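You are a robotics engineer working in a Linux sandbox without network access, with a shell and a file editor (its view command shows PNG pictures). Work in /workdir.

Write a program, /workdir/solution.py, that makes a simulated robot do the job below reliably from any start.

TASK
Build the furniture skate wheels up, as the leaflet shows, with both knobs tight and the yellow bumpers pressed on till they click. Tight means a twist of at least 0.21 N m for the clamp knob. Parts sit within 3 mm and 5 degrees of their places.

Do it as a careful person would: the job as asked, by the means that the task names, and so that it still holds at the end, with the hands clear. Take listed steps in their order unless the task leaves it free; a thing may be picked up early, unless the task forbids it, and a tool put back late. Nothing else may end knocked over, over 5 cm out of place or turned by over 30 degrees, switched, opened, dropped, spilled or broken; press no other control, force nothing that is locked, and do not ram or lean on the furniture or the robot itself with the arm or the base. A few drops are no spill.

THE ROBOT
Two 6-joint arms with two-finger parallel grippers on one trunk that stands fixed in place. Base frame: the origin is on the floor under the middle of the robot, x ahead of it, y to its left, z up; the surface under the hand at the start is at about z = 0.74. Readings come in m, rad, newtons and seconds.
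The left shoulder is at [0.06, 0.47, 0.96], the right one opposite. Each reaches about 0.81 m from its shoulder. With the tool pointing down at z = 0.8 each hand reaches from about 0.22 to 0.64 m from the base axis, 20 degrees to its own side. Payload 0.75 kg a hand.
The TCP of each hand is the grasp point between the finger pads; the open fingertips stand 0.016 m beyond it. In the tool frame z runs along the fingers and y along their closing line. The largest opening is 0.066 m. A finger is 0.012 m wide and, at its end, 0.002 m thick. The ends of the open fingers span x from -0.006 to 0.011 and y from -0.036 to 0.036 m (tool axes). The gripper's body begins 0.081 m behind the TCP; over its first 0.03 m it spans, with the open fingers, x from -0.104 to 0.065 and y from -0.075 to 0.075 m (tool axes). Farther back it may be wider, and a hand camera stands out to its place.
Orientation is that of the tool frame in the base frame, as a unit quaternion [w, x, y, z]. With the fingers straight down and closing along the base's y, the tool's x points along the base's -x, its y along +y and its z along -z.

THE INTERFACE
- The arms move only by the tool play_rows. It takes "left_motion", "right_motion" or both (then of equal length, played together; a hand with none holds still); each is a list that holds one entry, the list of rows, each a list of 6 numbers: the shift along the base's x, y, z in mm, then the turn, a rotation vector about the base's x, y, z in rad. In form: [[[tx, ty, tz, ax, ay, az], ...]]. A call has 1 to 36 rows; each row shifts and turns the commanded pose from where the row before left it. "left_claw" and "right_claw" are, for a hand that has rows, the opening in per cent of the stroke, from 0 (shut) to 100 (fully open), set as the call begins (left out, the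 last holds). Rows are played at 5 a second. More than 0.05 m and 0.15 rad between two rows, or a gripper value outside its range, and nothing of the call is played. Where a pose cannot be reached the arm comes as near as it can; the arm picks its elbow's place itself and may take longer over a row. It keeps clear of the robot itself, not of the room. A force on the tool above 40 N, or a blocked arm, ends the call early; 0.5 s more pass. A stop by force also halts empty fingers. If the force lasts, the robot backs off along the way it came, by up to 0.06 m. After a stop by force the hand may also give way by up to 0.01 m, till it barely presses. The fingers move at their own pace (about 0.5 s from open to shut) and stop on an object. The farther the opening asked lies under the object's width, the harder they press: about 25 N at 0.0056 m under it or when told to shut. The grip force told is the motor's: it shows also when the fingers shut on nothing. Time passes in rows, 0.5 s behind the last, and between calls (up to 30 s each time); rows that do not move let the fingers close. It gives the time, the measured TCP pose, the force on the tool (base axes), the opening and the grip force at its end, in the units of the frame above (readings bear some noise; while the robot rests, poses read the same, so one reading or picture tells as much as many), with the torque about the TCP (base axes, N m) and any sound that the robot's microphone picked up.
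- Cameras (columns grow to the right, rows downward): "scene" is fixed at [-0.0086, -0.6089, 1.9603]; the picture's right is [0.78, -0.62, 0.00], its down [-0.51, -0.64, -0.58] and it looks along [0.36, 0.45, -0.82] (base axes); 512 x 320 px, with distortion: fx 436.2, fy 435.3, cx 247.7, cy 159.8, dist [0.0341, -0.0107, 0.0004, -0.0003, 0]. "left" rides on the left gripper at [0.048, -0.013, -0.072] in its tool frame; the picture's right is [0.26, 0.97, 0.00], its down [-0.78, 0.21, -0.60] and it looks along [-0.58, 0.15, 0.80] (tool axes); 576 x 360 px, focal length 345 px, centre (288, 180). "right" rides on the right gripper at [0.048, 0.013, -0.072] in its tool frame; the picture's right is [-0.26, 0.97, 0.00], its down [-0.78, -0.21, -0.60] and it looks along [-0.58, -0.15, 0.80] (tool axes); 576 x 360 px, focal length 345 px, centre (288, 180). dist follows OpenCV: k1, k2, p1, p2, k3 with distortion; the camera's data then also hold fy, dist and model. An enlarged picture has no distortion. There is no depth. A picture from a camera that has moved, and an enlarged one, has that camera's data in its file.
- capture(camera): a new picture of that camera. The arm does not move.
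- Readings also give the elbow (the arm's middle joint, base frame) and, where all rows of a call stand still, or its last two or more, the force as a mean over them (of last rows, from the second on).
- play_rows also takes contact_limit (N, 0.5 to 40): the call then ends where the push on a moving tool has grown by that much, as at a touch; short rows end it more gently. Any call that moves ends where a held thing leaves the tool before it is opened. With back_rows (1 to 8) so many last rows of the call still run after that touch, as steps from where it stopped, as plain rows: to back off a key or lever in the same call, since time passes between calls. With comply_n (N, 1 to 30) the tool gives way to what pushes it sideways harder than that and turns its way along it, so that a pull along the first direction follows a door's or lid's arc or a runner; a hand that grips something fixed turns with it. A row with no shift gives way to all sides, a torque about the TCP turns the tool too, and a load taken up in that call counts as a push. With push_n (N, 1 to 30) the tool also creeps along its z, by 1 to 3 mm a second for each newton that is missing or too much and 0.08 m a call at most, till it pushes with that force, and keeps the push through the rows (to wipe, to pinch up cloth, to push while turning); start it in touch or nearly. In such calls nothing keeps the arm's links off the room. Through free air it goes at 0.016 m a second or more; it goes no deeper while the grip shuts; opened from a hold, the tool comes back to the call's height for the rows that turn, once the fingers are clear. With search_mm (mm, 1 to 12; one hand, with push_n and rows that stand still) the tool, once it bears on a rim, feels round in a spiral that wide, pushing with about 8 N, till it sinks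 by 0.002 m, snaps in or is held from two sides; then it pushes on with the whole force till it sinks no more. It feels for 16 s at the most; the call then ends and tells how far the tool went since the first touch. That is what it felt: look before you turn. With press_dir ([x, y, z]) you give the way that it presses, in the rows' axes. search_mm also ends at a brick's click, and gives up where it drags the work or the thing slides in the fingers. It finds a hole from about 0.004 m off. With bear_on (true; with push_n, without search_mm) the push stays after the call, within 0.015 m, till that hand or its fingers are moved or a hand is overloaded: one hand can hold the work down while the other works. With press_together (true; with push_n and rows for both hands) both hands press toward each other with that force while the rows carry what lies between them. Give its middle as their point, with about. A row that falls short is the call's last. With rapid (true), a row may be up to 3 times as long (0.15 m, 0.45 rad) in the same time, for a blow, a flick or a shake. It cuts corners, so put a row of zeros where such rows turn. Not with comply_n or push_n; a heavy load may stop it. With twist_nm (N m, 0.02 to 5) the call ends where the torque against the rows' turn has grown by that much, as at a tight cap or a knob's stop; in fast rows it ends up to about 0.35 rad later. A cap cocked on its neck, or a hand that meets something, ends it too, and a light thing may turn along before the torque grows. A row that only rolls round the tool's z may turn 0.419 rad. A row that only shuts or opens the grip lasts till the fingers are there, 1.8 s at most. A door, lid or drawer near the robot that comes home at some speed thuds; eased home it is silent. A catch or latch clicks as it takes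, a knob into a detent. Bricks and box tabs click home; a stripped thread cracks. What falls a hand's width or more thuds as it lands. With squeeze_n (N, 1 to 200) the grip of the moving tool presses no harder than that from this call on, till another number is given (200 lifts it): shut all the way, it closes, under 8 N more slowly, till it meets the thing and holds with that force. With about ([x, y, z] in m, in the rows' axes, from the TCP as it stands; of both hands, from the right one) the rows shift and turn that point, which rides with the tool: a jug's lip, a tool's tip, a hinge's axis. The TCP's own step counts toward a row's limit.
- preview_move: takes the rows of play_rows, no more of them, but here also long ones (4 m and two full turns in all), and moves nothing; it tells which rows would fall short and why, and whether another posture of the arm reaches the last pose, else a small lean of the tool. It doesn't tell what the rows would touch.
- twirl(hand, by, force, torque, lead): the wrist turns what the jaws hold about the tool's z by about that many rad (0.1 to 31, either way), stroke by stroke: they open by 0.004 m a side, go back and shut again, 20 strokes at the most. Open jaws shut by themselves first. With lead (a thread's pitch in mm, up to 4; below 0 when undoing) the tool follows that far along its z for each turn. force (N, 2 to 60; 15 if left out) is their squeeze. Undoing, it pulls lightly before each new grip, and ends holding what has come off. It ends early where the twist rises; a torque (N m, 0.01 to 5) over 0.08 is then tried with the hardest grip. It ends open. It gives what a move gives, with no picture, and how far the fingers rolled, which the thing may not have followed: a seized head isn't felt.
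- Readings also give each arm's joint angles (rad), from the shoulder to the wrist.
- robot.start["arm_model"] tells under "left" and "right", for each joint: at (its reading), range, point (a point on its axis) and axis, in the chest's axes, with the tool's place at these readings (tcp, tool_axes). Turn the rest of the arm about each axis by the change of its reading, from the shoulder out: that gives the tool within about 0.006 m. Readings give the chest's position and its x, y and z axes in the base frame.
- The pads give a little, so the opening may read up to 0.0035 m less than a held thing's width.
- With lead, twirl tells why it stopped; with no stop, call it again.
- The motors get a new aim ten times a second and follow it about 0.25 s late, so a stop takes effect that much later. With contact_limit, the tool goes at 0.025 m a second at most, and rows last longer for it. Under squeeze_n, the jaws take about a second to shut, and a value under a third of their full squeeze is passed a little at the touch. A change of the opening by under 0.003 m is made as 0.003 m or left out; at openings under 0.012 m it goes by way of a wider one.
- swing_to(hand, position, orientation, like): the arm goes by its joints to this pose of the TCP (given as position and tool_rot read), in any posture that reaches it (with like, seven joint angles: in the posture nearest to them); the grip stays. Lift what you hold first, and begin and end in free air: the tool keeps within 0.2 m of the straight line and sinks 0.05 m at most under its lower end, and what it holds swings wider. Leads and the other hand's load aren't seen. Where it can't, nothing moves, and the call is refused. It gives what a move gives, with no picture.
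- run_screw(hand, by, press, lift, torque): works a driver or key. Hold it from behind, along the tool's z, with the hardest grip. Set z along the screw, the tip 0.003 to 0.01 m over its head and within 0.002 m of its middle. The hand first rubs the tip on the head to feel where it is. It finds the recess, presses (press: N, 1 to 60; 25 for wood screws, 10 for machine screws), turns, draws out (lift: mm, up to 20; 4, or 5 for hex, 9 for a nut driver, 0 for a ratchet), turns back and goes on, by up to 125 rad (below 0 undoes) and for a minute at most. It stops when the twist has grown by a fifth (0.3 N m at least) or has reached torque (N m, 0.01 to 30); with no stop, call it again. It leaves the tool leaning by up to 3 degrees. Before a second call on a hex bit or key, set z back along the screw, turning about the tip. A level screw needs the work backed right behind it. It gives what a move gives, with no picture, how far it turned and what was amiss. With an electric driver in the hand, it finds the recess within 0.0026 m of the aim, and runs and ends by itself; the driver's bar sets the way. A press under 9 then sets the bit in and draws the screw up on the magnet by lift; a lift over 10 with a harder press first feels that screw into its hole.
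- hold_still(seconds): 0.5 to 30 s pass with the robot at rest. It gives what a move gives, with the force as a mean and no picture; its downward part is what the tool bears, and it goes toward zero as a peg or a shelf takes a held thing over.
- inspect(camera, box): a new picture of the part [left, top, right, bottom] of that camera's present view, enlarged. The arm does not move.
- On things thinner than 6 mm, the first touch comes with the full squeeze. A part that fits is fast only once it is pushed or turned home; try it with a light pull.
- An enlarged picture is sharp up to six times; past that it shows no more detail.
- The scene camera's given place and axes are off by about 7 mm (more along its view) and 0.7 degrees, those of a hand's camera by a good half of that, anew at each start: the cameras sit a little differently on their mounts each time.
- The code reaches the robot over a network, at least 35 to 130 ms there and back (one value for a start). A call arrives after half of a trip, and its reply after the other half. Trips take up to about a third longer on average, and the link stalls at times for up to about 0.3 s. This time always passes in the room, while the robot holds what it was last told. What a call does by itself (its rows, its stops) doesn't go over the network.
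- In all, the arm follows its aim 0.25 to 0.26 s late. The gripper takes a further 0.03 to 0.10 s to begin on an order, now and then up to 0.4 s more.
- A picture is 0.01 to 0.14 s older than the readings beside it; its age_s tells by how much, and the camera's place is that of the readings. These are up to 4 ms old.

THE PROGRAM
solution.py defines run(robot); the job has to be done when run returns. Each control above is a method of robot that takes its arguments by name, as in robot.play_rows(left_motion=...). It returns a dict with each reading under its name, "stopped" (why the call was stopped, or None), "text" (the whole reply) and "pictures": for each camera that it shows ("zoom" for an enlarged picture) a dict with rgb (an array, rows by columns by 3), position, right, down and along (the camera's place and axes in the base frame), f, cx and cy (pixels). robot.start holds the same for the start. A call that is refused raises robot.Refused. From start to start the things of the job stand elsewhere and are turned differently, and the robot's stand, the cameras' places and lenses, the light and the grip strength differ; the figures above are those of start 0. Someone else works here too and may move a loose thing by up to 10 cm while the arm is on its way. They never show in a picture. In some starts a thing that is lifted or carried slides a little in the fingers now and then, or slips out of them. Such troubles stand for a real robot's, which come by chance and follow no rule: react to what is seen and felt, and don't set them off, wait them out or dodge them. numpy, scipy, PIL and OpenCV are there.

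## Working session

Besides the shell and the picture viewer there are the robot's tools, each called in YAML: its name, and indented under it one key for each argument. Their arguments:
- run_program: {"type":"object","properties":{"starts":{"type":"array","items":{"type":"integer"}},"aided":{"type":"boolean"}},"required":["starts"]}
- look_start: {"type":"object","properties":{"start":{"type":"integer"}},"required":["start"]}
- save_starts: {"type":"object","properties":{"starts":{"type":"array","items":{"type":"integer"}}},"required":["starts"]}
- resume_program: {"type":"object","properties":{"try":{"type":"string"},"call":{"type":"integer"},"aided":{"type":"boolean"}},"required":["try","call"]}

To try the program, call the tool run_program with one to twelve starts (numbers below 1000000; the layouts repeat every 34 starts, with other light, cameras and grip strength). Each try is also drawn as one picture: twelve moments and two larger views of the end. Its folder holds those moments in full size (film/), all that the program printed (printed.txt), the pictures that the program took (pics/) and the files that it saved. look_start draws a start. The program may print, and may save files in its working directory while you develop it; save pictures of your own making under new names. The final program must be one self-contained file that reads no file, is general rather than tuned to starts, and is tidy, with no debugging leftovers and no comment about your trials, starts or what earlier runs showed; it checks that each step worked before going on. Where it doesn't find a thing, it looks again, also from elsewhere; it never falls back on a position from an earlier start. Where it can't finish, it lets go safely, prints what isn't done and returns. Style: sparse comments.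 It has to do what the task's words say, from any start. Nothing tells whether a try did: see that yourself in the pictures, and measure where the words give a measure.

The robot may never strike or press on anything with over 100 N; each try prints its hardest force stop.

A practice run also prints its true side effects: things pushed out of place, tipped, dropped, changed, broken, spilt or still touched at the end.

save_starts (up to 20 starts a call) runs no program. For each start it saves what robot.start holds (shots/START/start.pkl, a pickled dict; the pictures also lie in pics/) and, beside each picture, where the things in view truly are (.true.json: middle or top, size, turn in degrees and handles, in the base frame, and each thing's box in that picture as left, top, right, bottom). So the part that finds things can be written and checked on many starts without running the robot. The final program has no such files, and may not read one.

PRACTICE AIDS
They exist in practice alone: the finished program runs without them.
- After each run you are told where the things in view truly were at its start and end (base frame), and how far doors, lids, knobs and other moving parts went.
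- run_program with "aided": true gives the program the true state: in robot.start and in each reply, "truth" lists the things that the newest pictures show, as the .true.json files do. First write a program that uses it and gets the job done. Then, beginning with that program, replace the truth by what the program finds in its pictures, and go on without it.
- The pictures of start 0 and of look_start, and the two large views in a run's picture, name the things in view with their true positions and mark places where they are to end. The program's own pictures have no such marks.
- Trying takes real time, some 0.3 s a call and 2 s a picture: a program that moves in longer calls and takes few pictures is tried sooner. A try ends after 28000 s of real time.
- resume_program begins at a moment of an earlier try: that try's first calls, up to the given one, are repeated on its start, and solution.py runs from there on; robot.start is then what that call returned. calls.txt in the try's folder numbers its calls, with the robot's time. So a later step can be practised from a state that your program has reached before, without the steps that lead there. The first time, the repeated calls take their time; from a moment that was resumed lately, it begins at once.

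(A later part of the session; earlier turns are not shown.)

```bash
cd /workdir && cat src/a_base.py src/b_models.py
```

```text
"""Builds the furniture skate: castors, keeper bars, clamp knobs, corner bumpers."""
import copy

import cv2
import numpy as np
from scipy import ndimage
from scipy.spatial import ConvexHull
from scipy.spatial.transform import Rotation

MM = 0.001
DEG = np.pi / 180
UP = np.array([0.0, 0.0, 1.0])
HANDS = ("left", "right")


class Setback(Exception):
    """A step did not work; it may be tried again."""


# ---------------------------------------------------------------- geometry

def norm(v):
    return np.linalg.norm(v, axis=-1)


def unit(v):
    return v / norm(v)[..., None]


def exp(w):
    return Rotation.from_rotvec(w).as_matrix()


def log(R):
    return Rotation.from_matrix(R).as_rotvec()


def flip(R):
    return np.swapaxes(R, -1, -2)


def rot(axis, a):
    i, j = (axis + 1) % 3, (axis + 2) % 3
    R = np.zeros(np.shape(a) + (3, 3))
    R[..., axis, axis] = 1
    R[..., i, i] = R[..., j, j] = np.cos(a)
    R[..., j, i], R[..., i, j] = np.sin(a), -np.sin(a)
    return R


def pose(p=(0, 0, 0), R=np.eye(3)):
    T = np.zeros(np.broadcast_shapes(np.shape(p)[:-1], np.shape(R)[:-2]) + (4, 4))
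    T[..., :3, :3], T[..., :3, 3], T[..., 3, 3] = R, p, 1
    return T


def inv(T):
    return np.linalg.inv(T)


def apply(T, P):
    """Points moved by one pose or by each of a stack of poses."""
    shift = T[..., :3, 3] if np.ndim(P) == 1 else T[..., None, :3, 3]
    return np.asarray(P, float) @ flip(T[..., :3, :3]) + shift


def about(R, centre):
    return pose(centre - R @ centre, R)


def twist(x, centre):
    """The motion that turns by x[3:] about centre and shifts by x[:3]."""
    return pose(x[:3]) @ about(exp(x[3:]), centre)


def gap(A, B):
    """Shift and turn from pose A to pose B."""
    return np.concatenate([B[..., :3, 3] - A[..., :3, 3], log(B[..., :3, :3] @ flip(A[..., :3, :3]))], -1)


def nudged(T, d):
    return pose(T[..., :3, 3] + d[..., :3], exp(d[..., 3:]) @ T[..., :3, :3])


def between(A, B, n):
    return nudged(A, np.outer(np.linspace(0, 1, n + 1), gap(A, B)))


def raised(T, dz):
    return pose(np.multiply.outer(dz, UP)) @ T


def wrap(a, period=2 * np.pi):
    return (a + period / 2) % period - period / 2


def yaw_of(T):
    return np.arctan2(T[1, 0] - T[0, 1], T[0, 0] + T[1, 1])


def lean_of(T):
    return np.arccos(np.clip(T[2, 2], -1, 1))


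def spread(shift, turn, R=np.eye(3)):
    """A pose covariance from standard deviations along the axes R."""
    axes = np.kron(np.eye(2), R)
    return axes @ np.diag(np.r_[np.broadcast_to(shift, 3), np.broadcast_to(turn, 3)] ** 2) @ axes.T


def grid(*axes):
    return np.stack(np.meshgrid(*axes, indexing="ij"), -1).reshape(-1, len(axes))


def ramp(x, lo, hi):
    return np.clip((x - lo) / (hi - lo), 0, 1)


# ---------------------------------------------------------------- shapes

class Solid:
    """A convex piece of one material, with sample points along its edges."""

    def __init__(self, points, stuff, step=1.5 * MM, creases=False, traced=True, where=None, warp=None):
        hull = ConvexHull(points)
        _, first, face = np.unique(hull.equations.round(5), axis=0, return_index=True, return_inverse=True)
        self.planes, self.corners = hull.equations[first], hull.points[hull.vertices]
        self.stuff, self.creases, self.traced = stuff, creases, traced
        self.middle = (self.corners.max(0) + self.corners.min(0)) / 2
        self.radius = np.linalg.norm(self.corners - self.middle, axis=1).max()
        self.bulky = hull.volume > 30 * MM ** 3
        face, samples, faces = face.ravel(), [], []
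        for i, (tri, others) in enumerate(zip(hull.simplices, hull.neighbors)):
            for k, j in enumerate(others):
                if face[i] < face[j]:
                    a, b = hull.points[np.delete(tri, k)]
                    ends = np.linspace(a, b, max(1, round(np.linalg.norm(b - a) / step)) + 1)
                    samples.append(np.stack([ends[:-1], ends[1:]], 1))
                    faces += [(face[i], face[j])] * (len(ends) - 1)
        samples, faces = np.vstack(samples), np.array(faces)
        if where:
            keep = where(samples.mean(1))
            samples, faces = samples[keep], faces[keep]
        self.normals = self.planes[faces, :3]
        self.levels = self.planes[faces, 3]
        if warp:
            samples, self.corners = warp(samples), warp(self.corners)
        self.points, self.along = samples.mean(1), samples[:, 1] - samples[:, 0]
        self.outward = unit(self.normals.sum(1))
        self.sharp = (self.normals[:, 0] * self.normals[:, 1]).sum(1) < 0.3

    def moved(self, T):
        other, R = copy.copy(self), T[:3, :3].T
        other.corners, other.points, other.middle = (apply(T, P) for P in (self.corners, self.points, self.middle))
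        other.along, other.outward, other.normals = self.along @ R, self.outward @ R, self.normals @ R
        other.planes, other.levels = self.planes @ inv(T), self.levels - other.normals @ T[:3, 3]
        return other

    def blocks(self, eye, P):
        """Which of the sight lines from eye to the points P pass through this solid."""
        d = P - eye
        rate = d @ self.planes[:, :3].T
        t = -(self.planes[:, :3] @ eye + self.planes[:, 3]) / np.where(rate == 0, 1e-12, rate)
        enter = np.maximum(np.where(rate < 0, t, -np.inf).max(1), 0)
        return enter < np.minimum(np.where(rate >= 0, t, np.inf).min(1), 1)


def box(x, y, z):
    return grid(x, y, z) * MM


def lathe(profile, at=(0, 0), sides=32):
    """Points of an upright body of revolution from (radius, height) pairs in mm."""
    a = np.arange(sides) * 2 * np.pi / sides
    grow = 1 + (np.pi / sides) ** 2 / 3
    return np.vstack([np.c_[at[0] + r * grow * np.cos(a), at[1] + r * grow * np.sin(a), 0 * a + z]
                      for r, z in profile]) * MM


def rounded(x, y, r, z):
    return np.vstack([lathe([(r, z[0]), (r, z[1])], at, 16) for at in grid((r - x, x - r), (r - y, y - r))])


def disc(at, r, z, stuff="", sides=16):
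    return Solid(lathe([(r, z - 0.1), (r, z)], at, sides), stuff)


def post(at, r, neck, tip, top, sides):
    body = lathe([(r, 0), (r, neck), (tip, top - 0.1)], at, sides)
    return [Solid(body, "shade", where=lambda P: P[:, 2] < (top - 0.3) * MM), disc(at, tip, top, "steel", sides)]


def about_axle(profile, sides=40):
    return lathe(profile, sides=sides)[:, ::-1] + (0, 0, AXLE)


def lobed(P, depth=0.1):
    swell = 1 + depth * (1 + np.cos(6 * np.arctan2(P[..., 1:2], P[..., :1])))
    return np.concatenate([P[..., :2] * swell, P[..., 2:]], -1)


def fingers(width):
    """Both fingers in the tool's frame; only their ends are traced."""
    wedge = finger_wedge(16, -60) + (0, width / 2, 0)
    return [Solid(wedge * (1, s, 1), "dark", where=lambda P: P[:, 2] > -22 * MM) for s in (-1, 1)]


# The deck's frame: origin in the middle of its top, x along its short side.
BOARD_Z, TABLE_Z = -18 * MM, -32 * MM
BOARD_HALF = np.array([153, 439]) * MM
STUDS = grid([0], (-85, 85))
CASTOR_SEATS = grid((-64, 64), (-85, 85))
HOLES = grid((-22, 22), (-20, 20))
PINS = (CASTOR_SEATS[:, None] + HOLES).reshape(-1, 2)
PEGS = grid((-87, 87), (-137, 137))
PIN_TOP, PEG_TOP, STUD_TOP = 8 * MM, 12.5 * MM, 27 * MM
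PLATE, AXLE = 2 * MM, 34 * MM

JIG = [Solid(box((sx * a, sx * b), (sy * c, sy * d), (-18, -8)), "wood", traced=False)
       for sx, sy in grid((-1, 1), (-1, 1)) for a, b, c, d in ((101, 111, 121, 161), (71, 101, 151, 161))]
BOARD = [Solid(box((-153, 153), (-439, 439), (-32, -18.1)), "wood", 50 * MM, traced=False),
         Solid(box((-149, 149), (-434.5, 434.5), (-18.1, -18)), "mat", 3 * MM)]
DECK = ([Solid(rounded(99.6, 149.55, 12, (-18, 0)), "wood", 2 * MM)]
        + sum((post(at, 3, 4.9, 1.5, 8.1, 12) for at in PINS), [])
        + sum((post(at, 4.6, 10.2, 3.1, 12.5, 16) for at in PEGS), [])
        + sum((post(at, 3.85, 25.3, 3, 26.3, 16) for at in STUDS), []))
BENCH = DECK + BOARD + JIG

# A part's frame: origin in the middle of its underside, z up, x along the axle or the bar.
CASTOR = ([Solid(about_axle([(22.4, -8.8), (24.1, -8.1), (24.85, -6.4), (24.85, 6.4), (24.1, 8.1), (22.4, 8.8)]), "red"),
           Solid(box((-30, 30), (-29, 29), (2, 2.1)), "")]
          + [disc(at, 3.35, 2.15) for at in HOLES]
          + [Solid(np.vstack([box((s * 11, s * 13.5), (-24, 24), [2]), box((s * 11, s * 13.5), (-11, 11), [43])]),
                   "", traced=False) for s in (-1, 1)]
          + [Solid(box((-29, 29), (-28, 28), (0, 1)), "", 50 * MM, traced=False)])
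BAR = [Solid(box((-46, 46), (-16, 16), (0.2, 11.8)), "blue", creases=True), disc((0, 0), 4.6, 11.85)]
KNOB = [Solid(lathe([(13.2, 12.5), (13.2, 26)], sides=48), "black", warp=lobed),
        Solid(lathe([(10.5, 0), (10.5, 12.5)]), "yellow")]
BUMPER = [Solid(lathe([(15.1, 0), (17.5, 2.3), (17.5, 16.7), (16.5, 19.1), (14.1, 20.1)]), "yellow")]

# What stands round the board: the leaflet, the wall, and odds and ends beyond both ends.
AROUND = [Solid(points, "", 1.0, traced=False) for points in (
    np.vstack([box((165, 300), (-180, 180), [-32]), box((260, 300), (-180, 180), [260])]),
    box((290, 330), (-900, 900), (-32, 500)),
    box((-300, 300), (540, 800), (-32, 20)), box((-300, 300), (-800, -540), (-32, 20)))]


def surface(corners, step):
    """Points all over a box or wedge, given by its corners in the order of box()."""
    c = corners.reshape(2, 2, 2, 3)
    ticks = [np.linspace(0, 1, int(norm(np.diff(c, axis=k)).max() / step) + 2) for k in range(3)]
    u = grid(*ticks)
    u = u[((u == 0) | (u == 1)).any(1)]
    w = np.stack([1 - u, u], -1)
    return np.einsum("ni,nj,nk,ijkd->nd", w[:, 0], w[:, 1], w[:, 2], c)


def finger_wedge(far, near):
    """The corners of the part of a shut finger between two places along the tool's z."""
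    end, root = box((-1.9, 8.1), (0, 1.8), [16]), box((-27.8, 24.2), (7.1, 33.8), [-60])
    return np.stack([end + (root - end) * (16 - z) / 76 for z in (far, near)], 1).reshape(-1, 3)


FINGER = np.vstack([surface(finger_wedge(16, -14), 6 * MM), surface(finger_wedge(-20, -62), 13 * MM)])
PALM = np.vstack([surface(box(*sides), 28 * MM) for sides in (
    ((-22, 22), (-75, 75), (-96, -72)), ((-30, 30), (-35, 35), (-230, -100)),
    ((42, 68), (-28, 28), (-95, -70)), ((-115, -60), (-25, 25), (-140, -100)))])


def gripper(width):
    finger = FINGER + (0, width / 2, 0)
    return np.vstack([finger, finger * (1, -1, 1), PALM])
```

```bash
cd /workdir && cat src/c_vision.py
```

```text
# ---------------------------------------------------------------- pictures

class View:
    """A picture, its camera's pose, and the solids known to stand in the way."""

    def __init__(self, shot, T=None, cast=(0, 0)):
        self.rgb = shot["rgb"].astype(np.float32)
        self.f, self.centre = shot["f"], np.array([shot["cx"], shot["cy"]]) - 0.5
        self.size = np.array(self.rgb.shape[1::-1])
        self.T = pose(shot["position"], np.c_[shot["right"], shot["down"], shot["along"]]) if T is None else T
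        self.screens, self.mask = [], None
        r, g, b = np.log(cv2.GaussianBlur(self.rgb, (0, 0), 0.8) + 6).transpose(2, 0, 1)
        self.tints = np.dstack([r - g, b - g])
        r, b = r - cast[0], b - cast[1]
        green = cv2.GaussianBlur(g - (r + b) / 2, (0, 0), 1.5)
        yellow = ramp(g - b - 0.8 * (r - g), 0.45, 0.75) * ramp(r - g, -0.1, 0.05)
        red = ramp(r - g, 0.55, 0.85)
        blue = ramp(b - r, 0.25, 0.6)
        wood = ramp(r - b, 0.25, 0.6) * (1 - red) * (1 - yellow)
        plain = (1 - red) * (1 - yellow) * (1 - blue)
        dim = plain * (1 - wood) * ramp(g, 4.9, 4.5)
        self.maps = {"yellow": yellow, "red": red, "blue": blue, "wood": wood, "mat": dim,
                     "black": dim * ramp(green, 0.045, 0.005), "dark": plain * ramp(g, 4.7, 3.6),
                     "steel": plain * ramp(r - b, 0.7, 0.2), "shade": -2.5 * g}

    def project(self, P):
        C = apply(inv(self.T), P)
        return self.centre + self.f * C[..., :2] / np.maximum(C[..., 2:], 1e-3)

    def holds(self, uv, rim=0):
        return ((uv >= rim) & (uv <= self.size - 1 - rim)).all(-1)

    def rays(self, uv):
        uv = np.asarray(uv, float)
        return np.concatenate([(uv - self.centre) / self.f, np.ones_like(uv[..., :1])], -1) @ self.T[:3, :3].T

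    def on_level(self, uv, z):
        d = self.rays(uv)
        return self.T[:3, 3] + d * (z - self.T[2, 3]) / np.minimum(d[..., 2:], -1e-3)

    def hidden(self, P, bodies):
        out = np.zeros(len(P), bool)
        for solids, T in bodies:
            eye, Q = apply(inv(T), self.T[:3, 3]), apply(inv(T), P)
            to = np.array([s.middle for s in solids]) - eye
            near = (to ** 2).sum(1) - (unit(Q - eye) @ to.T) ** 2 < np.array([s.radius for s in solids]) ** 2
            for k in np.flatnonzero(near.any(0)):
                out[near[:, k]] |= solids[k].blocks(eye, Q[near[:, k]])
        return out

    def covered(self):
        """The pixels that the fingers take up."""
        if self.mask is None:
            mask = np.zeros(self.size[::-1], np.uint8)
            for solids, T in self.screens[:1]:
                for solid in solids:
                    cv2.fillConvexPoly(mask, cv2.convexHull(self.project(apply(T, solid.corners)).astype(np.int32)), 1)
            self.mask = cv2.dilate(mask, np.ones((7, 7), np.uint8)) > 0
        return self.mask

    def outline(self, solids, T):
        """The visible contour samples of a body: points, picture normals, weights, materials."""
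        eye, parts = apply(inv(T), self.T[:3, 3]), []
        for s in solids:
            if s.traced:
                front = s.normals @ eye + s.levels > 0
                rim = front[:, 0] != front[:, 1]
                use = rim | (front[:, 0] & s.sharp & s.creases)
                parts.append((s.points[use], s.along[use], s.outward[use], np.where(rim[use], s.stuff, "")))
        Q, along, outward, stuff = (np.concatenate(x) for x in zip(*parts))
        P = apply(T, Q)
        uv = self.project(P)
        tangent = self.project(apply(T, Q + along * 0.1)) - uv
        length = np.linalg.norm(tangent, axis=1) + 1e-9
        normal = tangent[:, ::-1] * (1, -1) / length[:, None]
        lifted = apply(T, Q + outward * 0.15 * MM)
        normal *= np.where(((self.project(lifted) - uv) * normal).sum(1) < 0, -1, 1)[:, None]
        keep = self.holds(uv, 3) & (apply(inv(self.T), P)[:, 2] > 0.01)
        clear = lifted + unit(self.T[:3, 3] - P) * MM
        keep[keep] = ~self.hidden(clear[keep], [(solids, T)] + self.screens)
        return Q[keep], normal[keep], np.minimum(length[keep] * 10 / 4, 1), stuff[keep]

    def across(self, image, uv, normal, steps):
        side = normal[:, ::-1] * (1, -1)
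        at = (uv[:, None] + steps[:, None] * normal[:, None]).astype(np.float32)
        return sum(cv2.remap(image, at + (k * side[:, None]).astype(np.float32), None, cv2.INTER_LINEAR,
                             borderMode=cv2.BORDER_REPLICATE) for k in (-1, 0, 1)) / 3

    def edges(self, uv, normal, stuff, reach):
        """How far out along its normal each sample's edge lies, and how clear that edge is."""
        pad = 6
        steps = np.arange(-2 * reach - pad, 2 * reach + pad + 1) / 2
        colour = self.across(self.rgb, uv, normal, steps)
        slope = ndimage.gaussian_filter1d(colour, 1.6, axis=1, order=1)
        change = np.linalg.norm(slope, axis=2)
        tint = slope / (ndimage.gaussian_filter1d(colour, 1.6, axis=1) + 20)
        shade = tint.mean(2, keepdims=True)
        score = np.minimum(np.sqrt(shade[..., 0] ** 2 + 6 * ((tint - shade) ** 2).sum(2)) * 16, 1)
        for name in self.maps.keys() & set(stuff):
            use = stuff == name
            inside = self.across(self.maps[name], uv[use], normal[use], steps)
            score[use] = -ndimage.gaussian_filter1d(inside, 2.6, axis=1, order=1) * 8
        score = np.clip(score, 0, 1)[:, pad:-pad]
        best = (score * np.exp(-0.5 * (steps[pad:-pad] / reach) ** 2)).argmax(1)
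        row = np.arange(len(uv))[:, None]
        near = best[:, None] + pad + np.arange(-3, 4)
        top = near[row[:, 0], change[row, near].argmax(1)]
        a, b, c = change[row, top[:, None] + (-1, 0, 1)].T
        offset = steps[top] + 0.25 * np.clip((a - c) / np.minimum(a - 2 * b + c, -1e-6), -1, 1)
        return offset, ramp(score[row[:, 0], best], 0.08, 0.4)


class Fit:
    """A body's pose, drawn from a guess onto its contours in one or more views.

    cov is the guess's covariance: shift and turn about centre, in the views' axes."""

    def __init__(self, views, solids, guess, cov, centre=None, reaches=(14, 9, 5, 3, 2), start=np.zeros(6)):
        centre = guess[:3, 3] if centre is None else centre
        prior, x = inv(cov), start
        self.cov, self.share, self.count = cov, 0.0, 0.0
        for reach in reaches:
            T, found = twist(x, centre) @ guess, []
            for view in views:
                Q, normal, weight, stuff = view.outline(solids, T)
                if len(Q):
                    uv = view.project(apply(T, Q))
                    offset, clear = view.edges(uv, normal, stuff, reach)
                    found.append((view, Q, normal, weight, clear, (uv * normal).sum(1) + offset))
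            if not found:
                break
            scale = max(0.7, reach / 3)
            for _ in range(4):
                T, H, g, good = twist(x, centre) @ guess, prior.copy(), -prior @ x, 0.0
                for view, Q, normal, weight, clear, seen in found:
                    P = apply(T, Q)
                    miss = seen - (view.project(P) * normal).sum(1)
                    C = apply(inv(view.T), P)
                    push = np.c_[normal, -(normal * C[:, :2]).sum(1) / C[:, 2]] * view.f / C[:, 2:]
                    push = push @ view.T[:3, :3].T
                    J = np.c_[push, np.cross(P - centre - x[:3], push)]
                    w = weight * clear / (1 + (miss / (2 * scale)) ** 2) ** 2 / (2 * scale) ** 2
                    H += (J.T * w) @ J
                    g += (J.T * w) @ miss
                    good += (weight * clear)[abs(miss) < 1.3].sum()
                x = x + np.linalg.solve(H, g)
            self.cov, self.count = np.linalg.inv(H), good
            self.share = good / sum(f[3].sum() for f in found)
        self.x, self.T = x, twist(x, centre) @ guess
```

```bash
cd /workdir && cat src/d_kin.py
```

```text
# ---------------------------------------------------------------- arm

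class Chain:
    """The kinematics of one arm. With all joints at zero it points straight up."""

    def __init__(self, model, chest):
        real = [i for i, axis in enumerate(model["axis"]) if norm(np.array(axis)) > 0.5]
        T, points, signs = np.eye(4), [], []
        for i, k in zip(real, (2, 1, 1, 2, 1, 2)):
            point, axis = np.array(model["point"][i]), np.array(model["axis"][i])
            points.append(apply(T, point))
            signs.append(np.sign((T[:3, :3] @ axis)[k]))
            T = T @ about(exp(-model["at"][i] * unit(axis)), point)
        self.shoulder = points[1] + np.round(chest, 3)
        upper = (points[2] - points[1]) * (1, 0, 1)
        self.upper, self.kink = norm(upper), np.arctan2(upper[0], upper[2])
        self.fore = points[4][2] - points[2][2]
        self.hand = apply(T, model["tcp"])[2] - points[4][2]
        self.limits = np.sort(np.array(model["range"])[real] * np.array(signs)[:, None], axis=1)

    def frames(self, q):
        """The tool's pose, and a point on and the direction of each joint's axis."""
        a, b, c, d, e, f = np.moveaxis(q, -1, 0)
        R1 = rot(2, a)
        R3 = R1 @ rot(1, b + c)
        R5 = R3 @ rot(2, d) @ rot(1, e)
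        elbow = self.shoulder + (R1 @ rot(1, b + self.kink))[..., 2] * self.upper
        wrist = elbow + R3[..., 2] * self.fore
        points = [self.shoulder, self.shoulder, elbow, wrist, wrist, wrist]
        axes = [UP, R1[..., 1], R1[..., 1], R3[..., 2], R5[..., 1], R5[..., 2]]
        return pose(wrist + R5[..., 2] * self.hand, R5 @ rot(2, f)), points, axes

    def tool(self, q):
        return self.frames(q)[0]

    def jacobian(self, q):
        T, points, axes = self.frames(q)
        return np.c_[np.cross(axes, T[:3, 3] - np.array(points)), axes].T

    def joints(self, T):
        """The joint angles for a tool pose; beyond its reach the arm is stretched toward it."""
        w = T[..., :3, 3] - T[..., :3, 2] * self.hand - self.shoulder
        bend = np.arccos(np.clip((norm(w) ** 2 - self.upper ** 2 - self.fore ** 2) / (2 * self.upper * self.fore), -1, 1))
        waist = np.arctan2(w[..., 1], w[..., 0])
        slope = (np.arctan2(norm(w[..., :2]), w[..., 2])
                 - np.arctan2(self.fore * np.sin(bend), self.upper + self.fore * np.cos(bend)))
        M = flip(rot(2, waist) @ rot(1, slope + bend)) @ T[..., :3, :3]
        return np.stack([waist, slope - self.kink, bend + self.kink, np.arctan2(M[..., 1, 2], M[..., 0, 2]),
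                         np.arccos(np.clip(M[..., 2, 2], -1, 1)), np.arctan2(M[..., 2, 1], -M[..., 2, 0])], -1)


def aim(p, heading, tilt):
    """A tool pose that leans by tilt toward heading, with the camera on its upper side."""
    return pose(p, rot(2, heading) @ rot(1, np.pi - tilt) @ rot(2, np.pi))


class Arm:
    """One arm with its hand and camera. Poses are true ones, in the deck's frame.

    The joints lag behind their aim by their friction, so the aim is led ahead by as much.
    The readings' errors are learnt from where the bench shows in the pictures."""

    def __init__(self, robot, side, reading):
        self.robot, self.side, self.sign = robot, side, 1 if side == "left" else -1
        self.chain = Chain(reading["arm_model"][side], reading["chest position"])
        self.bounds = self.chain.limits + (0.04, -0.04)
        self.bounds[2:5, 0] = self.chain.kink + 0.24, -2.0, 0.2
        self.bounds[3, 1] = 2.0
        self.take(reading)
        self.command, self.offset = self.read, np.zeros(6)
        self.play, self.lead = np.array([2.5, 16, 10, 4, 4, 4]) / 1000, np.zeros(6)
        self.base, self.zero, self.tip = np.eye(4), np.zeros(6), np.eye(4)
        self.cov = np.diag(np.r_[0.01, 0.015, 0.02, 0.04, 0.04, 0.05, [2 * MM] * 3, [0.01] * 3,
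                                 0.02, 0.02, 0.006, 0.003, 0.003, 0.04] ** 2)
        self.mount, self.cast, self.slip = None, np.zeros(2), np.eye(4)
        self.load = np.zeros((0, 3))

    def take(self, reply):
        w, x, y, z = reply[self.side + "_tool_rot"]
        self.read = pose(reply[self.side + "_position"], Rotation.from_quat([x, y, z, w]).as_matrix())
        self.q = self.chain.joints(self.read)
        self.width = reply[self.side + "_gripper_width"]
        self.reply = reply

    def tool(self, q=None):
        return self.slip @ self.base @ self.chain.tool((self.q if q is None else q) + self.zero) @ self.tip

    def joints(self, T):
        return self.chain.joints(inv(self.slip @ self.base) @ T @ inv(self.tip)) - self.zero

    def spare(self, q):
        """How far the joints are from the bounds that they are kept within."""
        stretch = q[..., 2] + self.zero[2] - self.chain.kink - 0.15
        return np.minimum(np.minimum(q - self.bounds[:, 0], self.bounds[:, 1] - q).min(-1), stretch)

    def sensitivity(self):
        T, turn = self.tool(), np.kron(np.eye(2), self.base[:3, :3])
        lever = np.eye(6)
        lever[:3, 3:] = np.cross(np.eye(3), T[:3, 3]).T
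        return np.c_[turn @ self.chain.jacobian(self.q + self.zero), np.kron(np.eye(2), T[:3, :3]), lever]

    def doubt(self):
        B = self.sensitivity()
        return B @ self.cov @ B.T + spread(1.3 * MM, 0.009)

    def learn(self, T, cov):
        """Takes in the tool's pose as seen; what the model can't explain is kept as slip."""
        self.slip = np.eye(4)
        B, S = self.sensitivity(), self.doubt()
        gain = self.cov @ B.T @ inv(S)
        x = gain @ gap(self.tool(), T)
        self.cov = self.cov - gain @ (S - cov) @ gain.T
        self.zero, self.tip = self.zero + x[:6], self.tip @ twist(x[6:12], np.zeros(3))
        self.base = twist(x[12:], np.zeros(3)) @ self.base
        self.slip = T @ inv(self.tool())

    def call(self, rows, **options):
        reply = self.robot.play_rows(**{self.side + "_motion": [(rows * (1000, 1000, 1000, 1, 1, 1)).tolist()]}, **options)
        self.take(reply)
        return reply

    def claw(self, width):
        return {self.side + "_claw": float(np.clip(width / 0.066 * 100, 0, 100))}

    def grip(self, width, **options):
        self.call(np.zeros((1, 6)), **self.claw(width), **options)
        return self.width

    def follow(self, path, touching=False, **options):
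        """Plays joint positions as rows. In free air, what is left of the lag is learnt."""
        rows, start, lead = [], self.q, self.lead
        for before, q in zip(np.vstack([start, path]), path):
            self.lead = np.clip(self.lead + (q - before) / 0.002, -1, 1)
            goal = nudged(self.chain.tool(q + self.lead * self.play), self.offset)
            row = gap(self.command, goal)
            n = int(max(norm(row[:3]) / 0.049, norm(row[3:]) / 0.148)) + 1
            rows += [row / n] * n
            self.command = goal
        for part in np.array_split(np.array(rows), (len(rows) + 35) // 36):
            if self.call(part, **options)["stopped"]:
                self.lead = np.zeros(6)
                self.command = nudged(self.read, self.offset)
                return self.reply["stopped"]
        if not touching:
            turned = (abs(self.lead - lead) > 1.9) & (abs(path[-1] - start).max() < 0.2) & (self.play > 0.005)
            self.play = np.clip(self.play + turned * 0.25 * (path[-1] - self.q) * self.lead, 0.002, 0.03)
            self.offset = gap(self.chain.tool(self.q + self.lead * self.play), self.command)

    def trace(self, path, speed, **options):
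        """Follows a dense joint path, eased at both ends; speed is in m per row."""
        tools = self.chain.tool(path)
        d = gap(tools[:-1], tools[1:])
        effort = np.max([norm(d[:, :3]) / speed, norm(d[:, 3:]) / 0.135, abs(np.diff(path, axis=0)).max(1) / 0.25], 0)
        s = np.r_[0, np.cumsum(effort + 1e-9)]
        for n in range(1, 400):
            pace = np.minimum(np.minimum((np.arange(n) + 1) / 1.7, (n - np.arange(n)) / 2.8), 1)
            if pace.sum() >= s[-1]:
                break
        at = np.cumsum(pace) / pace.sum() * s[-1]
        return self.follow(np.stack([np.interp(at, s, q) for q in path.T], 1), **options)

    def posture(self, poses):
        """The joint path through poses, from the present joint angles on."""
        path = np.unwrap(np.vstack([self.q, self.joints(poses)]), axis=0)
        path[1:] = np.clip(path[1:], *(self.bounds + (-0.03, 0.03)).T)
        return path

    def line(self, T, speed=20 * MM, **options):
        return self.trace(self.posture(between(self.tool(), T, 12)[1:]), speed, **options)

    def settle(self, T, within=1.0 * MM, rise=1.5 * MM, tries=4):
        for _ in range(tries):
            miss = gap(self.tool(), T)
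            if norm(miss[:2]) < within and abs(miss[2]) < rise and norm(miss[3:]) < 0.012:
                break
            self.line(T)

    def travel(self, T, clear=72 * MM, **options):
        """Goes up, over everything on the bench, and down to T."""
        cloud = np.vstack([gripper(self.width), self.load])

        def lifted(poses):
            return raised(poses, np.maximum(clear - apply(poses, cloud)[..., 2].min(-1), 0))

        self.slip = np.eye(4)
        up = self.posture(between(self.tool(), lifted(self.tool()), 6))
        down = np.clip(self.joints(between(lifted(T), T, 6)), *(self.bounds + (-0.03, 0.03)).T)
        down = np.unwrap(down[::-1], axis=0)[::-1]
        across = np.linspace(up[-1], down[0], 40)
        across = across + wrap(self.joints(lifted(self.tool(across))) - across)
        stopped = self.trace(np.vstack([up, np.clip(across, *(self.bounds + (-0.03, 0.03)).T), down]), 38 * MM, **options)
        if stopped:
            raise Setback("the %s arm was stopped on its way: %s" % (self.side, stopped))

    def overview(self, p, height):
        """A pose from which the camera looks down on p."""
        to = p[:2] - apply(self.base, self.chain.shoulder)[:2]
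        poses = aim(np.r_[p[:2], height - 0.085], np.arctan2(to[1], to[0]) + self.sign * 0.4, 35 * DEG)
        poses = pose(np.outer(np.arange(30) * -0.01, np.r_[unit(to), 0])) @ poses
        return poses[np.argmax(self.spare(self.joints(poses)) > 0.02)]

    def shoot(self):
        shot = self.robot.capture(camera=self.side)["pictures"][self.side]
        return shot

    def view(self, shot):
        self.slip = np.eye(4)
        view = View(shot, self.tool() @ self.mount, self.cast)
        view.screens = [(fingers(self.width + 0.5 * MM), self.tool())]
        return view

    def calibrate(self, shot):
        """Finds the camera's place on the hand from the fingers in a picture."""
        view, pair = View(shot), fingers(self.width)
        fit = max((Fit([view], pair, self.read @ pose(UP * dz), spread(4 * MM, 0.004), view.T[:3, 3], (24, 12, 8, 5, 3))
                   for dz in (0, 5 * MM, -5 * MM)), key=lambda f: f.count)
        self.mount = inv(fit.T if fit.share > 0.4 else self.read) @ view.T
        return fit.share > 0.6
```

```bash
cd /workdir && cat src/e_find.py
```

```text
# ---------------------------------------------------------------- parts

class Kind:
    """A sort of part: its shape, how it can lie, how it can be held, and where it goes.

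    grasps[hold, way] is the tool's pose in the part's frame. The ways of one hold
    differ only by a turn that the part's symmetry or its axle allows."""

    def __init__(self, name, solids, period, area, leans, falls, width, grasps, seats, level, guide):
        self.name, self.solids, self.period, self.area = name, solids, period, np.array(area) * MM ** 2
        self.colour, self.middle = solids[0].stuff, solids[0].middle
        self.corners = np.vstack([s.corners for s in solids])
        self.leans = [a * DEG for a in leans]
        self.falls = [exp(np.array(w) * DEG) for w in falls]
        self.width, self.grasps = width * MM, grasps
        self.opening, self.parting = min(self.width + 18 * MM, 66 * MM), self.width + 9 * MM
        self.seats = [pose(np.r_[at, level] * MM) for at in seats]
        self.guide = (guide - level) * MM

    def resting(self, R, at):
        """Its pose when it is turned by R and let down with its coloured middle over a point."""
        p = np.r_[(at - R @ self.middle)[:2], 0]
        P = self.corners @ R.T + p
        return pose(p + UP * (ground(P) - P[:, 2]).max(), R)

    def like(self, T, other):
        """The same pose of the part, turned by its symmetry to be nearest to another."""
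        yaw = yaw_of(inv(T) @ other)
        return T @ pose(R=rot(2, yaw - wrap(yaw, np.pi) if self.period == np.pi else yaw))


def ground(P):
    x, y = abs(P[..., 0]), abs(P[..., 1])
    return np.where((x < 0.1) & (y < 0.15), 0, np.where((x < BOARD_HALF[0]) & (y < BOARD_HALF[1]), BOARD_Z, TABLE_Z))


def grasps(height, depth, tilts, yaws, swings=(0,), shifts=(0,)):
    """Tool poses that bring the pads, depth behind the fingertips, to both sides of a point."""
    centre, pad = UP * height * MM, pose(np.array([-2.5, 0, depth - 16]) * MM)
    holds = np.array([aim(centre + (x * MM, 0, 0), 0, t * DEG) @ pad for t, x in grid(tilts, shifts)])
    ways = np.array([about(rot(0, s * DEG) @ rot(2, a * DEG), centre) for a, s in grid(yaws, swings)])
    return ways @ holds[:, None]


TILTS, ALL_ROUND = np.arange(-60, 66, 5), np.arange(-180, 180, 5)
CASTORS = Kind("castor", CASTOR, np.pi, (300, 2600), [18], [], 50,
               grasps(34, 10, TILTS, (0, 180), (-40, -20, 0, 20, 40)), CASTOR_SEATS, 0, 8)
BARS = Kind("keeper bar", BAR, np.pi, (900, 4500), [19], [], 32,
            grasps(8, 4, TILTS, (0, 180), shifts=(-12, 0, 12)), STUDS, 2, 29)
KNOBS = Kind("clamp knob", KNOB, np.pi / 3, (250, 1500), [], [(0, 92, 0)], 31,
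             grasps(20, 6, ALL_ROUND, np.arange(0, 360, 15)), STUDS, 14, 29)
BUMPERS = Kind("bumper", BUMPER, 0, (450, 1700), [33], [(0, 90, 0)], 35,
               grasps(11, 5.5, ALL_ROUND, np.arange(0, 360, 15)), PEGS, 0, 12.5)
KINDS = (CASTORS, BARS, KNOBS, BUMPERS)


class Part:
    def __init__(self, kind, T):
        self.kind, self.T, self.seat = kind, T, None

    @property
    def middle(self):
        return apply(self.T, self.kind.middle)


# ---------------------------------------------------------------- finding things

def reaches(view, p, doubt):
    """Search widths in pixels for a thing whose place is known within doubt."""
    first = np.clip(doubt * view.f / norm(p - view.T[:3, 3]), 4, 30)
    return np.geomspace(first, 2, int(np.log(first / 2) / 0.55) + 2).round().astype(int)


def hull(uv):
    """The convex outline of picture points, and its middle."""
    outline = cv2.convexHull(np.asarray(uv, np.float32))
    m = cv2.moments(outline)
    return outline, np.array([m["m10"], m["m01"]]) / max(m["m00"], 1e-6)


def patches(view, kind):
    """The outlines of the patches that have the kind's colour and about its size, and their places."""
    mask = (view.maps[kind.colour] > 0.5) & ~view.covered()
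    mask = cv2.morphologyEx(mask.astype(np.uint8), cv2.MORPH_OPEN, np.ones((5, 5), np.uint8))
    for contour in cv2.findContours(mask, cv2.RETR_EXTERNAL, cv2.CHAIN_APPROX_SIMPLE)[0]:
        outline, uv = hull(contour)
        p = view.on_level(uv, BOARD_Z + kind.middle[2])
        area = cv2.contourArea(outline) * ((p - view.T[:3, 3]) @ view.T[:3, 2] / view.f) ** 2 / norm(view.rays(uv))
        if kind.area[0] < area < kind.area[1] and -0.32 < p[0] < 0.23 and abs(p[1]) < 0.56:
            yield outline, p


def lying_guesses(view, kind, outline, p):
    """Poses in which a part may lie there: how well each covers the patch, and the doubt about its tilt."""
    yaws = [rot(2, a) for a in np.arange(0, kind.period, 15 * DEG)] or [np.eye(3)]
    turns = [(R, 2 * DEG) for R in yaws]
    for k in (0, 1):
        if abs(abs(p[k]) - BOARD_HALF[k]) < 0.04:
            axis = np.cross(UP, np.eye(3)[k] * np.sign(p[k]))
            turns += [(exp(axis * lean) @ R, 8 * DEG) for lean in kind.leans for R in yaws]
    turns += [(rot(2, a) @ R, 5 * DEG) for R in kind.falls for a in np.arange(12) * 30 * DEG]
    target = hull(outline)[1]
    for R, doubt in turns:
        T = kind.resting(R, p)
        for _ in range(2):
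            middle = apply(T, kind.middle)
            shape, uv = hull(view.project(apply(T, kind.solids[0].corners)))
            T = kind.resting(R, view.on_level(view.project(middle) + target - uv, middle[2]))
        shared = cv2.intersectConvexConvex(shape + np.float32(target - uv), outline)[0]
        yield shared / (cv2.contourArea(shape) + cv2.contourArea(outline) - shared), T, doubt


def fit_part(view, kind, guess, cov, doubt):
    """Fits a part; shown is how much of it is in sight, score how much of that matches."""
    centre = apply(guess, kind.middle)
    fit = Fit([view], kind.solids, guess, cov, centre, reaches(view, centre, doubt))
    P = apply(fit.T, kind.solids[0].points[::3])
    fit.shown = np.mean(view.holds(view.project(P)) & ~view.hidden(P, view.screens))
    fit.score = fit.share if fit.count > 8 else 0.0
    return fit


def find(view, kind, outline, p):
    """The best fit of a loose part to a patch."""
    fits = []
    for _, T, doubt in sorted(lying_guesses(view, kind, outline, p), key=lambda g: g[2] / 2 - g[0])[:8]:
        fit = fit_part(view, kind, T, spread((8 * MM, 8 * MM, 2 * MM + doubt / 40), (doubt, doubt, 0.3)), 7 * MM)
        fit.rank = fit.score - doubt / 2
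        fits.append(fit)
        if fit.rank > 0.92:
            break
    return max(fits, key=lambda f: f.rank)


def find_deck(view):
    """The deck's rough pose in the view's frame: wood with the dark mat all round it."""
    step, top = 4 * MM, 0.772
    xs, ys = np.arange(0.15, 1.0, step), np.arange(-0.6, 0.6, step)
    uv = view.project(grid(xs, ys, [top])).reshape(len(xs), len(ys), 2).astype(np.float32)
    wood, mat = (cv2.remap(view.maps[name] * ~view.covered(), uv, None, cv2.INTER_LINEAR) for name in ("wood", "mat"))
    best = (-np.inf, None)
    for yaw in np.arange(-20, 21, 4) * DEG:
        x, y, _ = abs(grid(np.arange(-45, 46), np.arange(-60, 61), [0]) * step @ rot(2, yaw)).T.reshape(3, 91, 121)
        inside = (x < 0.1) & (y < 0.15)
        pattern = np.float32(inside) - (~inside & (x < 0.145) & (y < 0.21))
        _, score, _, (j, i) = cv2.minMaxLoc(cv2.filter2D(wood - mat, -1, pattern, borderType=cv2.BORDER_CONSTANT))
        best = max(best, (score, pose((xs[i], ys[j], top), rot(2, yaw))), key=lambda b: b[0])
    return best[1]


def room(poses, cloud, bodies):
    """For each tool pose, the least free space between the gripper and the things about it."""
    P = apply(poses, cloud)
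    margin = 2 * MM + 0.05 * norm(cloud - UP * 16 * MM)
    free = P[..., 2] - ground(P) - margin + 2.2 * MM
    lo, hi = P.min((0, 1)) - 0.03, P.max((0, 1)) + 0.03
    for solids, T in bodies:
        for s in solids:
            middle = apply(T, s.middle)
            if s.bulky and (middle + s.radius > lo).all() and (middle - s.radius < hi).all():
                near = ((P - middle) ** 2).sum(-1) < (s.radius + 0.02) ** 2
                distance = (apply(inv(T), P[near]) @ s.planes[:, :3].T + s.planes[:, 3]).max(1)
                free[near] = np.minimum(free[near], distance - np.broadcast_to(margin, near.shape)[near])
    return free.min(1)
```

```bash
cd /workdir && cat src/f_job.py
```

```text
# ---------------------------------------------------------------- the job

BACK_OFF = pose(np.array([15, 0, -55]) * MM)
MAT_TINT = np.array([-0.01, -0.10])
SURVEY = np.array([(-90, 300), (60, 300), (-20, 420), (130, 400), (-170, 250), (110, 200), (-120, 430)]) * MM


def note(*words):
    pass


class Job:
    def __init__(self, robot):
        self.robot = robot
        self.arms = [Arm(robot, side, robot.start) for side in HANDS]
        self.parts, self.bench, self.active = [], BENCH, None

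    # ---- looking

    def look(self, arm, held=None, shot=None, wide=False):
        """A new picture, with the hand's pose set right by what it shows of the bench."""
        view = arm.view(shot or arm.shoot())
        tool, doubt = arm.tool(), arm.doubt()
        hand = view.screens + ([(held.kind.solids, tool @ held.grip)] if held else [])
        loose = [(p.kind.solids, p.T) for p in self.parts if p.seat is None and p is not held]
        view.screens = hand + loose
        ahead = view.on_level(view.centre, 0)
        lever = np.c_[np.eye(3), np.cross(np.eye(3), ahead - tool[:3, 3]).T]
        size = np.sqrt(np.trace(lever @ doubt @ lever.T))
        offsets = [(0, 0)] if size < 7 * MM and not wide else grid((0, -1, 1), (0, -1, 1)) * min(size, 15 * MM)
        fit = max((Fit([view], self.bench, np.eye(4), doubt, tool[:3, 3], reaches(view, ahead, 2.5 * size),
                       start=np.r_[d, 0, 0, 0, 0]) for d in offsets), key=lambda f: f.count)
        view.anchored = fit.share > 0.5 and fit.count > 30
        note("look", arm, view, fit)
        if view.anchored:
            view.T = inv(fit.T) @ view.T
            arm.learn(inv(fit.T) @ tool, fit.cov)
        view.cov = fit.cov if view.anchored else doubt
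        view.screens = [(hand[0][0], arm.tool()), ([s for s in self.bench if s.bulky], np.eye(4))]
        return view

    def balance(self, arm, view):
        """Takes the camera's colour cast from the mat."""
        P = grid(np.arange(-140, 141, 10), np.arange(-420, 421, 10), [-17]) * MM
        uv = view.project(P)
        u, v = uv[view.holds(uv) & ~view.hidden(P, view.screens)].astype(int).T
        if len(u) > 50:
            arm.cast = np.median(view.tints[v, u], 0) - MAT_TINT

    def scan(self, view, kinds=KINDS):
        """Brings the list of loose parts up to date; returns those that the view shows."""
        seen = []
        for kind in kinds:
            for outline, p in patches(view, kind):
                if any(q.kind is kind and q.seat is not None and norm(q.middle[:2] - p[:2]) < 0.035 for q in self.parts):
                    continue
                fit = find(view, kind, outline, p)
                note("found", kind, view, fit)
                if fit.score > (0.6 if fit.shown > 0.95 else 0.8) and fit.shown > 0.7:
                    seen.append(self.enter(kind, fit.T))
        return seen

    def enter(self, kind, T):
        new = Part(kind, T)
        for part in self.loose(kind):
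            if norm(part.middle - new.middle) < 28 * MM:
                part.T = T
                return part
        self.parts.append(new)
        return new

    def loose(self, kind):
        return [p for p in self.parts if p.kind is kind and p.seat is None]

    def use(self, arm):
        if self.active not in (None, arm):
            self.park(self.active)
        self.active = arm

    def park(self, arm):
        q = np.array([-0.15 * arm.sign, -0.25, 1.9, 0, 1.35, np.clip(arm.q[5], -2.7, 2.7)])
        arm.travel(arm.tool(q), **arm.claw(0.066))

    def begin(self):
        """Each arm finds its camera's place, the deck, and the parts on its side."""
        for arm in self.arms:
            arm.calibrate(self.robot.start["pictures"][arm.side])
            self.park(arm)
        for arm in self.arms:
            self.use(arm)
            for x, y in ((0.5, 0.17), (0.56, 0.1), (0.45, 0.25), (0.58, 0.25)):
                arm.base = np.eye(4)
                arm.travel(arm.overview(np.array([x, y * arm.sign]), 1.14))
                shot = arm.shoot()
                arm.base = inv(find_deck(arm.view(shot)))
                view = self.look(arm, shot=shot)
                if view.anchored:
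                    self.balance(arm, view)
                    break
            else:
                raise Setback("the deck was not found")
            self.survey(arm)

    def survey(self, arm, kinds=KINDS, least=2):
        self.use(arm)
        for n, at in enumerate(SURVEY):
            missing = [k for k in kinds if 2 * sum(p.kind is k and p.T[1, 3] * arm.sign > 0 for p in self.parts) < len(k.seats)]
            if n >= least and not missing:
                break
            arm.travel(arm.overview(at * (1, arm.sign), 0.28))
            self.scan(self.look(arm))

    # ---- planning

    def options(self, arm, kind, T, placing, skip=None, rise=0.03):
        """The cost and the joint angles of every grasp of a part at T."""
        poses = T @ kind.grasps
        q = arm.joints(poses)
        stages = [poses, poses @ BACK_OFF, raised(poses, rise)]
        spare = np.min([arm.spare(arm.joints(P)) for P in stages], 0)
        fine = (spare > 0) & (poses[..., 2, 2] < -0.4)
        cost = np.full(fine.shape, np.inf)
        if fine.any():
            bodies = [(self.bench + AROUND, np.eye(4)), (kind.solids, T)]
            bodies += [(p.kind.solids, p.T) for p in self.parts if p.seat is None and p is not skip]
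            cloud = gripper(kind.parting if placing else kind.opening)
            free = np.minimum(room(poses[fine], cloud, bodies), room(stages[1][fine], cloud, bodies))
            sight = np.arccos(-(poses[fine][:, 2, :3] @ arm.mount[:3, 2])) / DEG
            slant = np.arcsin(abs(poses[fine][:, 2, 1])) / DEG
            lean = np.arccos(-poses[fine][:, 2, 2]) / DEG
            cost[fine] = np.where(free > 0, ramp(free, 2 * MM, 0) * 0.5 + ramp(spare[fine], 0.2, 0) ** 2
                                  + (sight / (45 if placing else 70)) ** 2 + (slant / 35) ** 2 + (lean / 60) ** 2, np.inf)
        return cost, q

    def pair(self, kind, picks, puts):
        """The cheapest hold that serves both to pick and to put: its cost and the two grasps."""
        roll = abs(picks[1][:, :, None, 5] - puts[1][:, None, :, 5])
        cost = picks[0][:, :, None] + puts[0][:, None] + 0.2 * roll
        cost[roll > (2.6 if kind is CASTORS else 7)] = np.inf
        hold, i, j = np.unravel_index(cost.argmin(), cost.shape)
        return cost[hold, i, j], kind.grasps[hold, i], kind.grasps[hold, j]

    def spots(self, arm, part):
        """Free, flat places to set a part down for a new grasp, the handiest first."""
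        P = np.vstack([grid(np.arange(-100, 101, 40), np.r_[-380:-200:40, 220:390:40], [0]),
                       grid([-215], np.arange(-360, 361, 60), [0]), grid((-50, 0, 50), [0], [0])]) * MM
        P[:, 2] = ground(P)
        shoulder = apply(arm.base, arm.chain.shoulder)
        others = [(p.middle, norm(p.kind.corners[:, :2]).max()) for p in self.parts if p is not part]
        own = norm(part.kind.corners[:, :2]).max()
        P = [p for p in P if all(norm(p[:2] - c[:2]) > own + r + 8 * MM for c, r in others)]
        for p in sorted(P, key=lambda p: abs(norm(p[:2] - shoulder[:2]) - 0.47) + 0.2 * norm(p - part.middle))[:14]:
            heading = np.arctan2(p[1] - shoulder[1], p[0] - shoulder[0])
            for turn in (30, -30, 60, -60, 0)[:5 if part.kind.period == np.pi else 1]:
                yield pose(p, rot(2, heading + arm.sign * turn * DEG))

    def plan(self, kind, seat):
        """The next transfer toward a seat: arm, part, goal, and the grasps to pick and to put."""
        side = [p for p in self.loose(kind) if p.T[1, 3] * seat[1, 3] > 0] or self.loose(kind)
        puts = {arm: self.options(arm, kind, seat, True, rise=kind.guide + 0.012) for arm in self.arms}
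        picks = {(arm, p): self.options(arm, kind, p.T, False, p) for arm in self.arms for p in side}
        plans = []
        for (arm, part), pick in picks.items():
            cost, first, last = self.pair(kind, pick, puts[arm])
            plans.append((cost, arm, part, seat, first, last))
        best = min(plans, key=lambda plan: plan[0])
        setter = min(self.arms, key=lambda arm: puts[arm][0].min())
        floor = puts[setter][0].min()
        if np.isfinite(floor) and best[0] > floor + 3.5:
            arm, part = min(picks, key=lambda key: picks[key][0].min() + (key[0] is not setter))
            for spot in self.spots(setter, part) if np.isfinite(picks[arm, part][0].min()) else ():
                onward = self.pair(kind, self.options(setter, kind, spot, False, part), puts[setter])[0]
                if onward < floor + 2.5:
                    cost, first, last = self.pair(kind, picks[arm, part], self.options(arm, kind, spot, True, part))
                    if np.isfinite(cost):
                        best = (cost, arm, part, spot, first, last)
                        break
        note("plan", kind, seat, best)
        if not np.isfinite(best[0]):
            raise Setback("no way to reach it")
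        return best[1:]

    # ---- handling

    def refit(self, view, part, shift=4 * MM, turn=6 * DEG):
        fit = fit_part(view, part.kind, part.T, spread(shift, turn), 1.5 * shift)
        note("refit", part.kind, view, fit)
        return fit

    def pick(self, arm, part, grasp):
        kind, planned = part.kind, part.T
        self.use(arm)
        arm.load = np.zeros((0, 3))
        arm.travel(planned @ grasp @ BACK_OFF, **arm.claw(kind.opening))
        view = self.look(arm)
        fit = self.refit(view, part, turn=3 * DEG)
        if fit.score > 0.65:
            part.T = fit.T
        elif part not in self.scan(view, [kind]):
            self.parts.remove(part)
            raise Setback("it is no longer where it was")
        T = kind.like(part.T, planned)
        moved = gap(planned, T)
        if norm(moved[:3]) > 12 * MM or norm(moved[3:]) > 12 * DEG:
            raise Setback("it lies otherwise than it seemed")
        arm.line(T @ grasp @ pose(UP * -6 * MM))
        arm.line(T @ grasp)
        arm.settle(T @ grasp, 1.5 * MM)
        note("at grasp", arm, T @ grasp)
        fit = self.refit(self.look(arm), part, turn=2 * DEG)
        if fit.score > 0.6:
            part.T = fit.T
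            T = kind.like(part.T, planned)
            note("at grasp, seen", arm, T @ grasp)
            arm.settle(T @ grasp, 2 * MM)
        width = arm.grip(0)
        note("width", width)
        if not kind.width - 9 * MM < width < kind.width + 3 * MM:
            arm.grip(kind.opening)
            arm.line(arm.tool() @ BACK_OFF)
            raise Setback("the fingers did not close on it")
        part.grip = inv(arm.tool()) @ part.T
        part.grip[1, 3] -= apply(part.grip, kind.middle)[1]
        arm.load = apply(part.grip, kind.corners)
        arm.line(raised(arm.tool(), 25 * MM), 12 * MM)

    def in_hand(self, arm, part):
        """Looks how the part sits in the fingers and where the hand is."""
        kind, before = part.kind, part.grip
        if kind is CASTORS:
            part.grip = inv(arm.tool()) @ hanging(arm.tool() @ part.grip)
        view = self.look(arm, part)
        tool = arm.tool()
        guess = tool @ part.grip
        turns = (8 * DEG, 3 * DEG, 3 * DEG) if kind is CASTORS else 3 * DEG
        fit = fit_part(view, kind, guess, spread(2.5 * MM, turns, guess[:3, :3]), 4 * MM)
        note("held", kind, view, fit)
        if fit.score < 0.5:
            fit = max((fit_part(view, kind, twist(np.r_[0, 0, 0, tool[:3, 1] * a], apply(guess, kind.middle)) @ guess,
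                                spread(5 * MM, 10 * DEG), 8 * MM) for a in np.array([0, -15, 15]) * DEG), key=lambda f: f.score)
            note("held", kind, view, fit)
        part.grip = inv(tool) @ fit.T if fit.score > 0.4 else before
        part.T = tool @ part.grip
        return view

    def aimed(self, part, tool, goal):
        """The tool's pose, near the given one, that brings the held part to goal."""
        T = tool @ part.grip
        return goal @ inv(part.kind.like(hanging(T) if part.kind is CASTORS else T, goal)) @ tool

    def put(self, arm, part, goal, grasp, guide):
        kind, hover = part.kind, raised(goal, guide + 7 * MM)
        arm.travel(self.aimed(part, hover @ grasp, hover))
        arm.settle(self.aimed(part, arm.tool(), hover), 2 * MM, 3 * MM)
        for n in range(4):
            self.in_hand(arm, part)
            miss = gap(kind.like(part.T, hover), hover)
            note("hover", miss)
            if n and norm(miss[:2]) < 1.0 * MM and abs(miss[5]) < 1.2 * DEG:
                break
            hover = raised(goal, guide + 4 * MM)
            target = self.aimed(part, arm.tool(), hover)
            arm.line(target)
            arm.settle(target, 0.7 * MM, 2 * MM)
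            note("settled", arm, target)
        target = self.aimed(part, arm.tool(), goal)
        arm.line(raised(target, -3 * MM), 4 * MM, touching=True)
        note("down", arm, target)
        self.in_hand(arm, part)
        note("hover", gap(kind.like(part.T, goal), goal))
        if kind is BUMPERS:
            for depth in (10, 20, 30, 40):
                arm.line(raised(target, -depth * MM), 4 * MM, touching=True)
                note("press", arm, target)
                if "click" in arm.reply["text"]:
                    break
            self.in_hand(arm, part)
            note("hover", gap(kind.like(part.T, goal), goal))
            arm.line(target, touching=True)
        arm.grip(kind.parting)
        arm.load = np.zeros((0, 3))
        arm.line(arm.tool() @ BACK_OFF, 12 * MM)
        fit = self.refit(self.look(arm), part)
        part.T = fit.T
        note("hover", gap(kind.like(part.T, goal), goal))

    def install(self, kind, seat):
        for _ in range(5):
            try:
                if not self.loose(kind):
                    self.survey(self.arms[int(seat[1, 3] < 0)], [kind], 0)
                arm, part, goal, first, last = self.plan(kind, seat)
                self.pick(arm, part, first)
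                self.put(arm, part, goal, last, kind.guide if goal is seat else 0)
                if goal is seat:
                    part.seat = seat
                    self.bench = self.bench + [s.moved(part.T) for s in kind.solids]
                    return
            except Setback as why:
                print("%s: %s" % (kind.name, why))

    def build(self):
        self.begin()
        for kind in KINDS:
            first = self.active.sign
            for seat in sorted(kind.seats, key=lambda T: (-T[1, 3] * first, -T[0, 3])):
                self.install(kind, seat)


def hanging(T):
    """A castor's pose once it has swung level about its axle."""
    return T @ about(rot(0, np.arctan2(-T[2, 1], T[2, 2])), UP * AXLE)


def run(robot):
    Job(robot).build()
```

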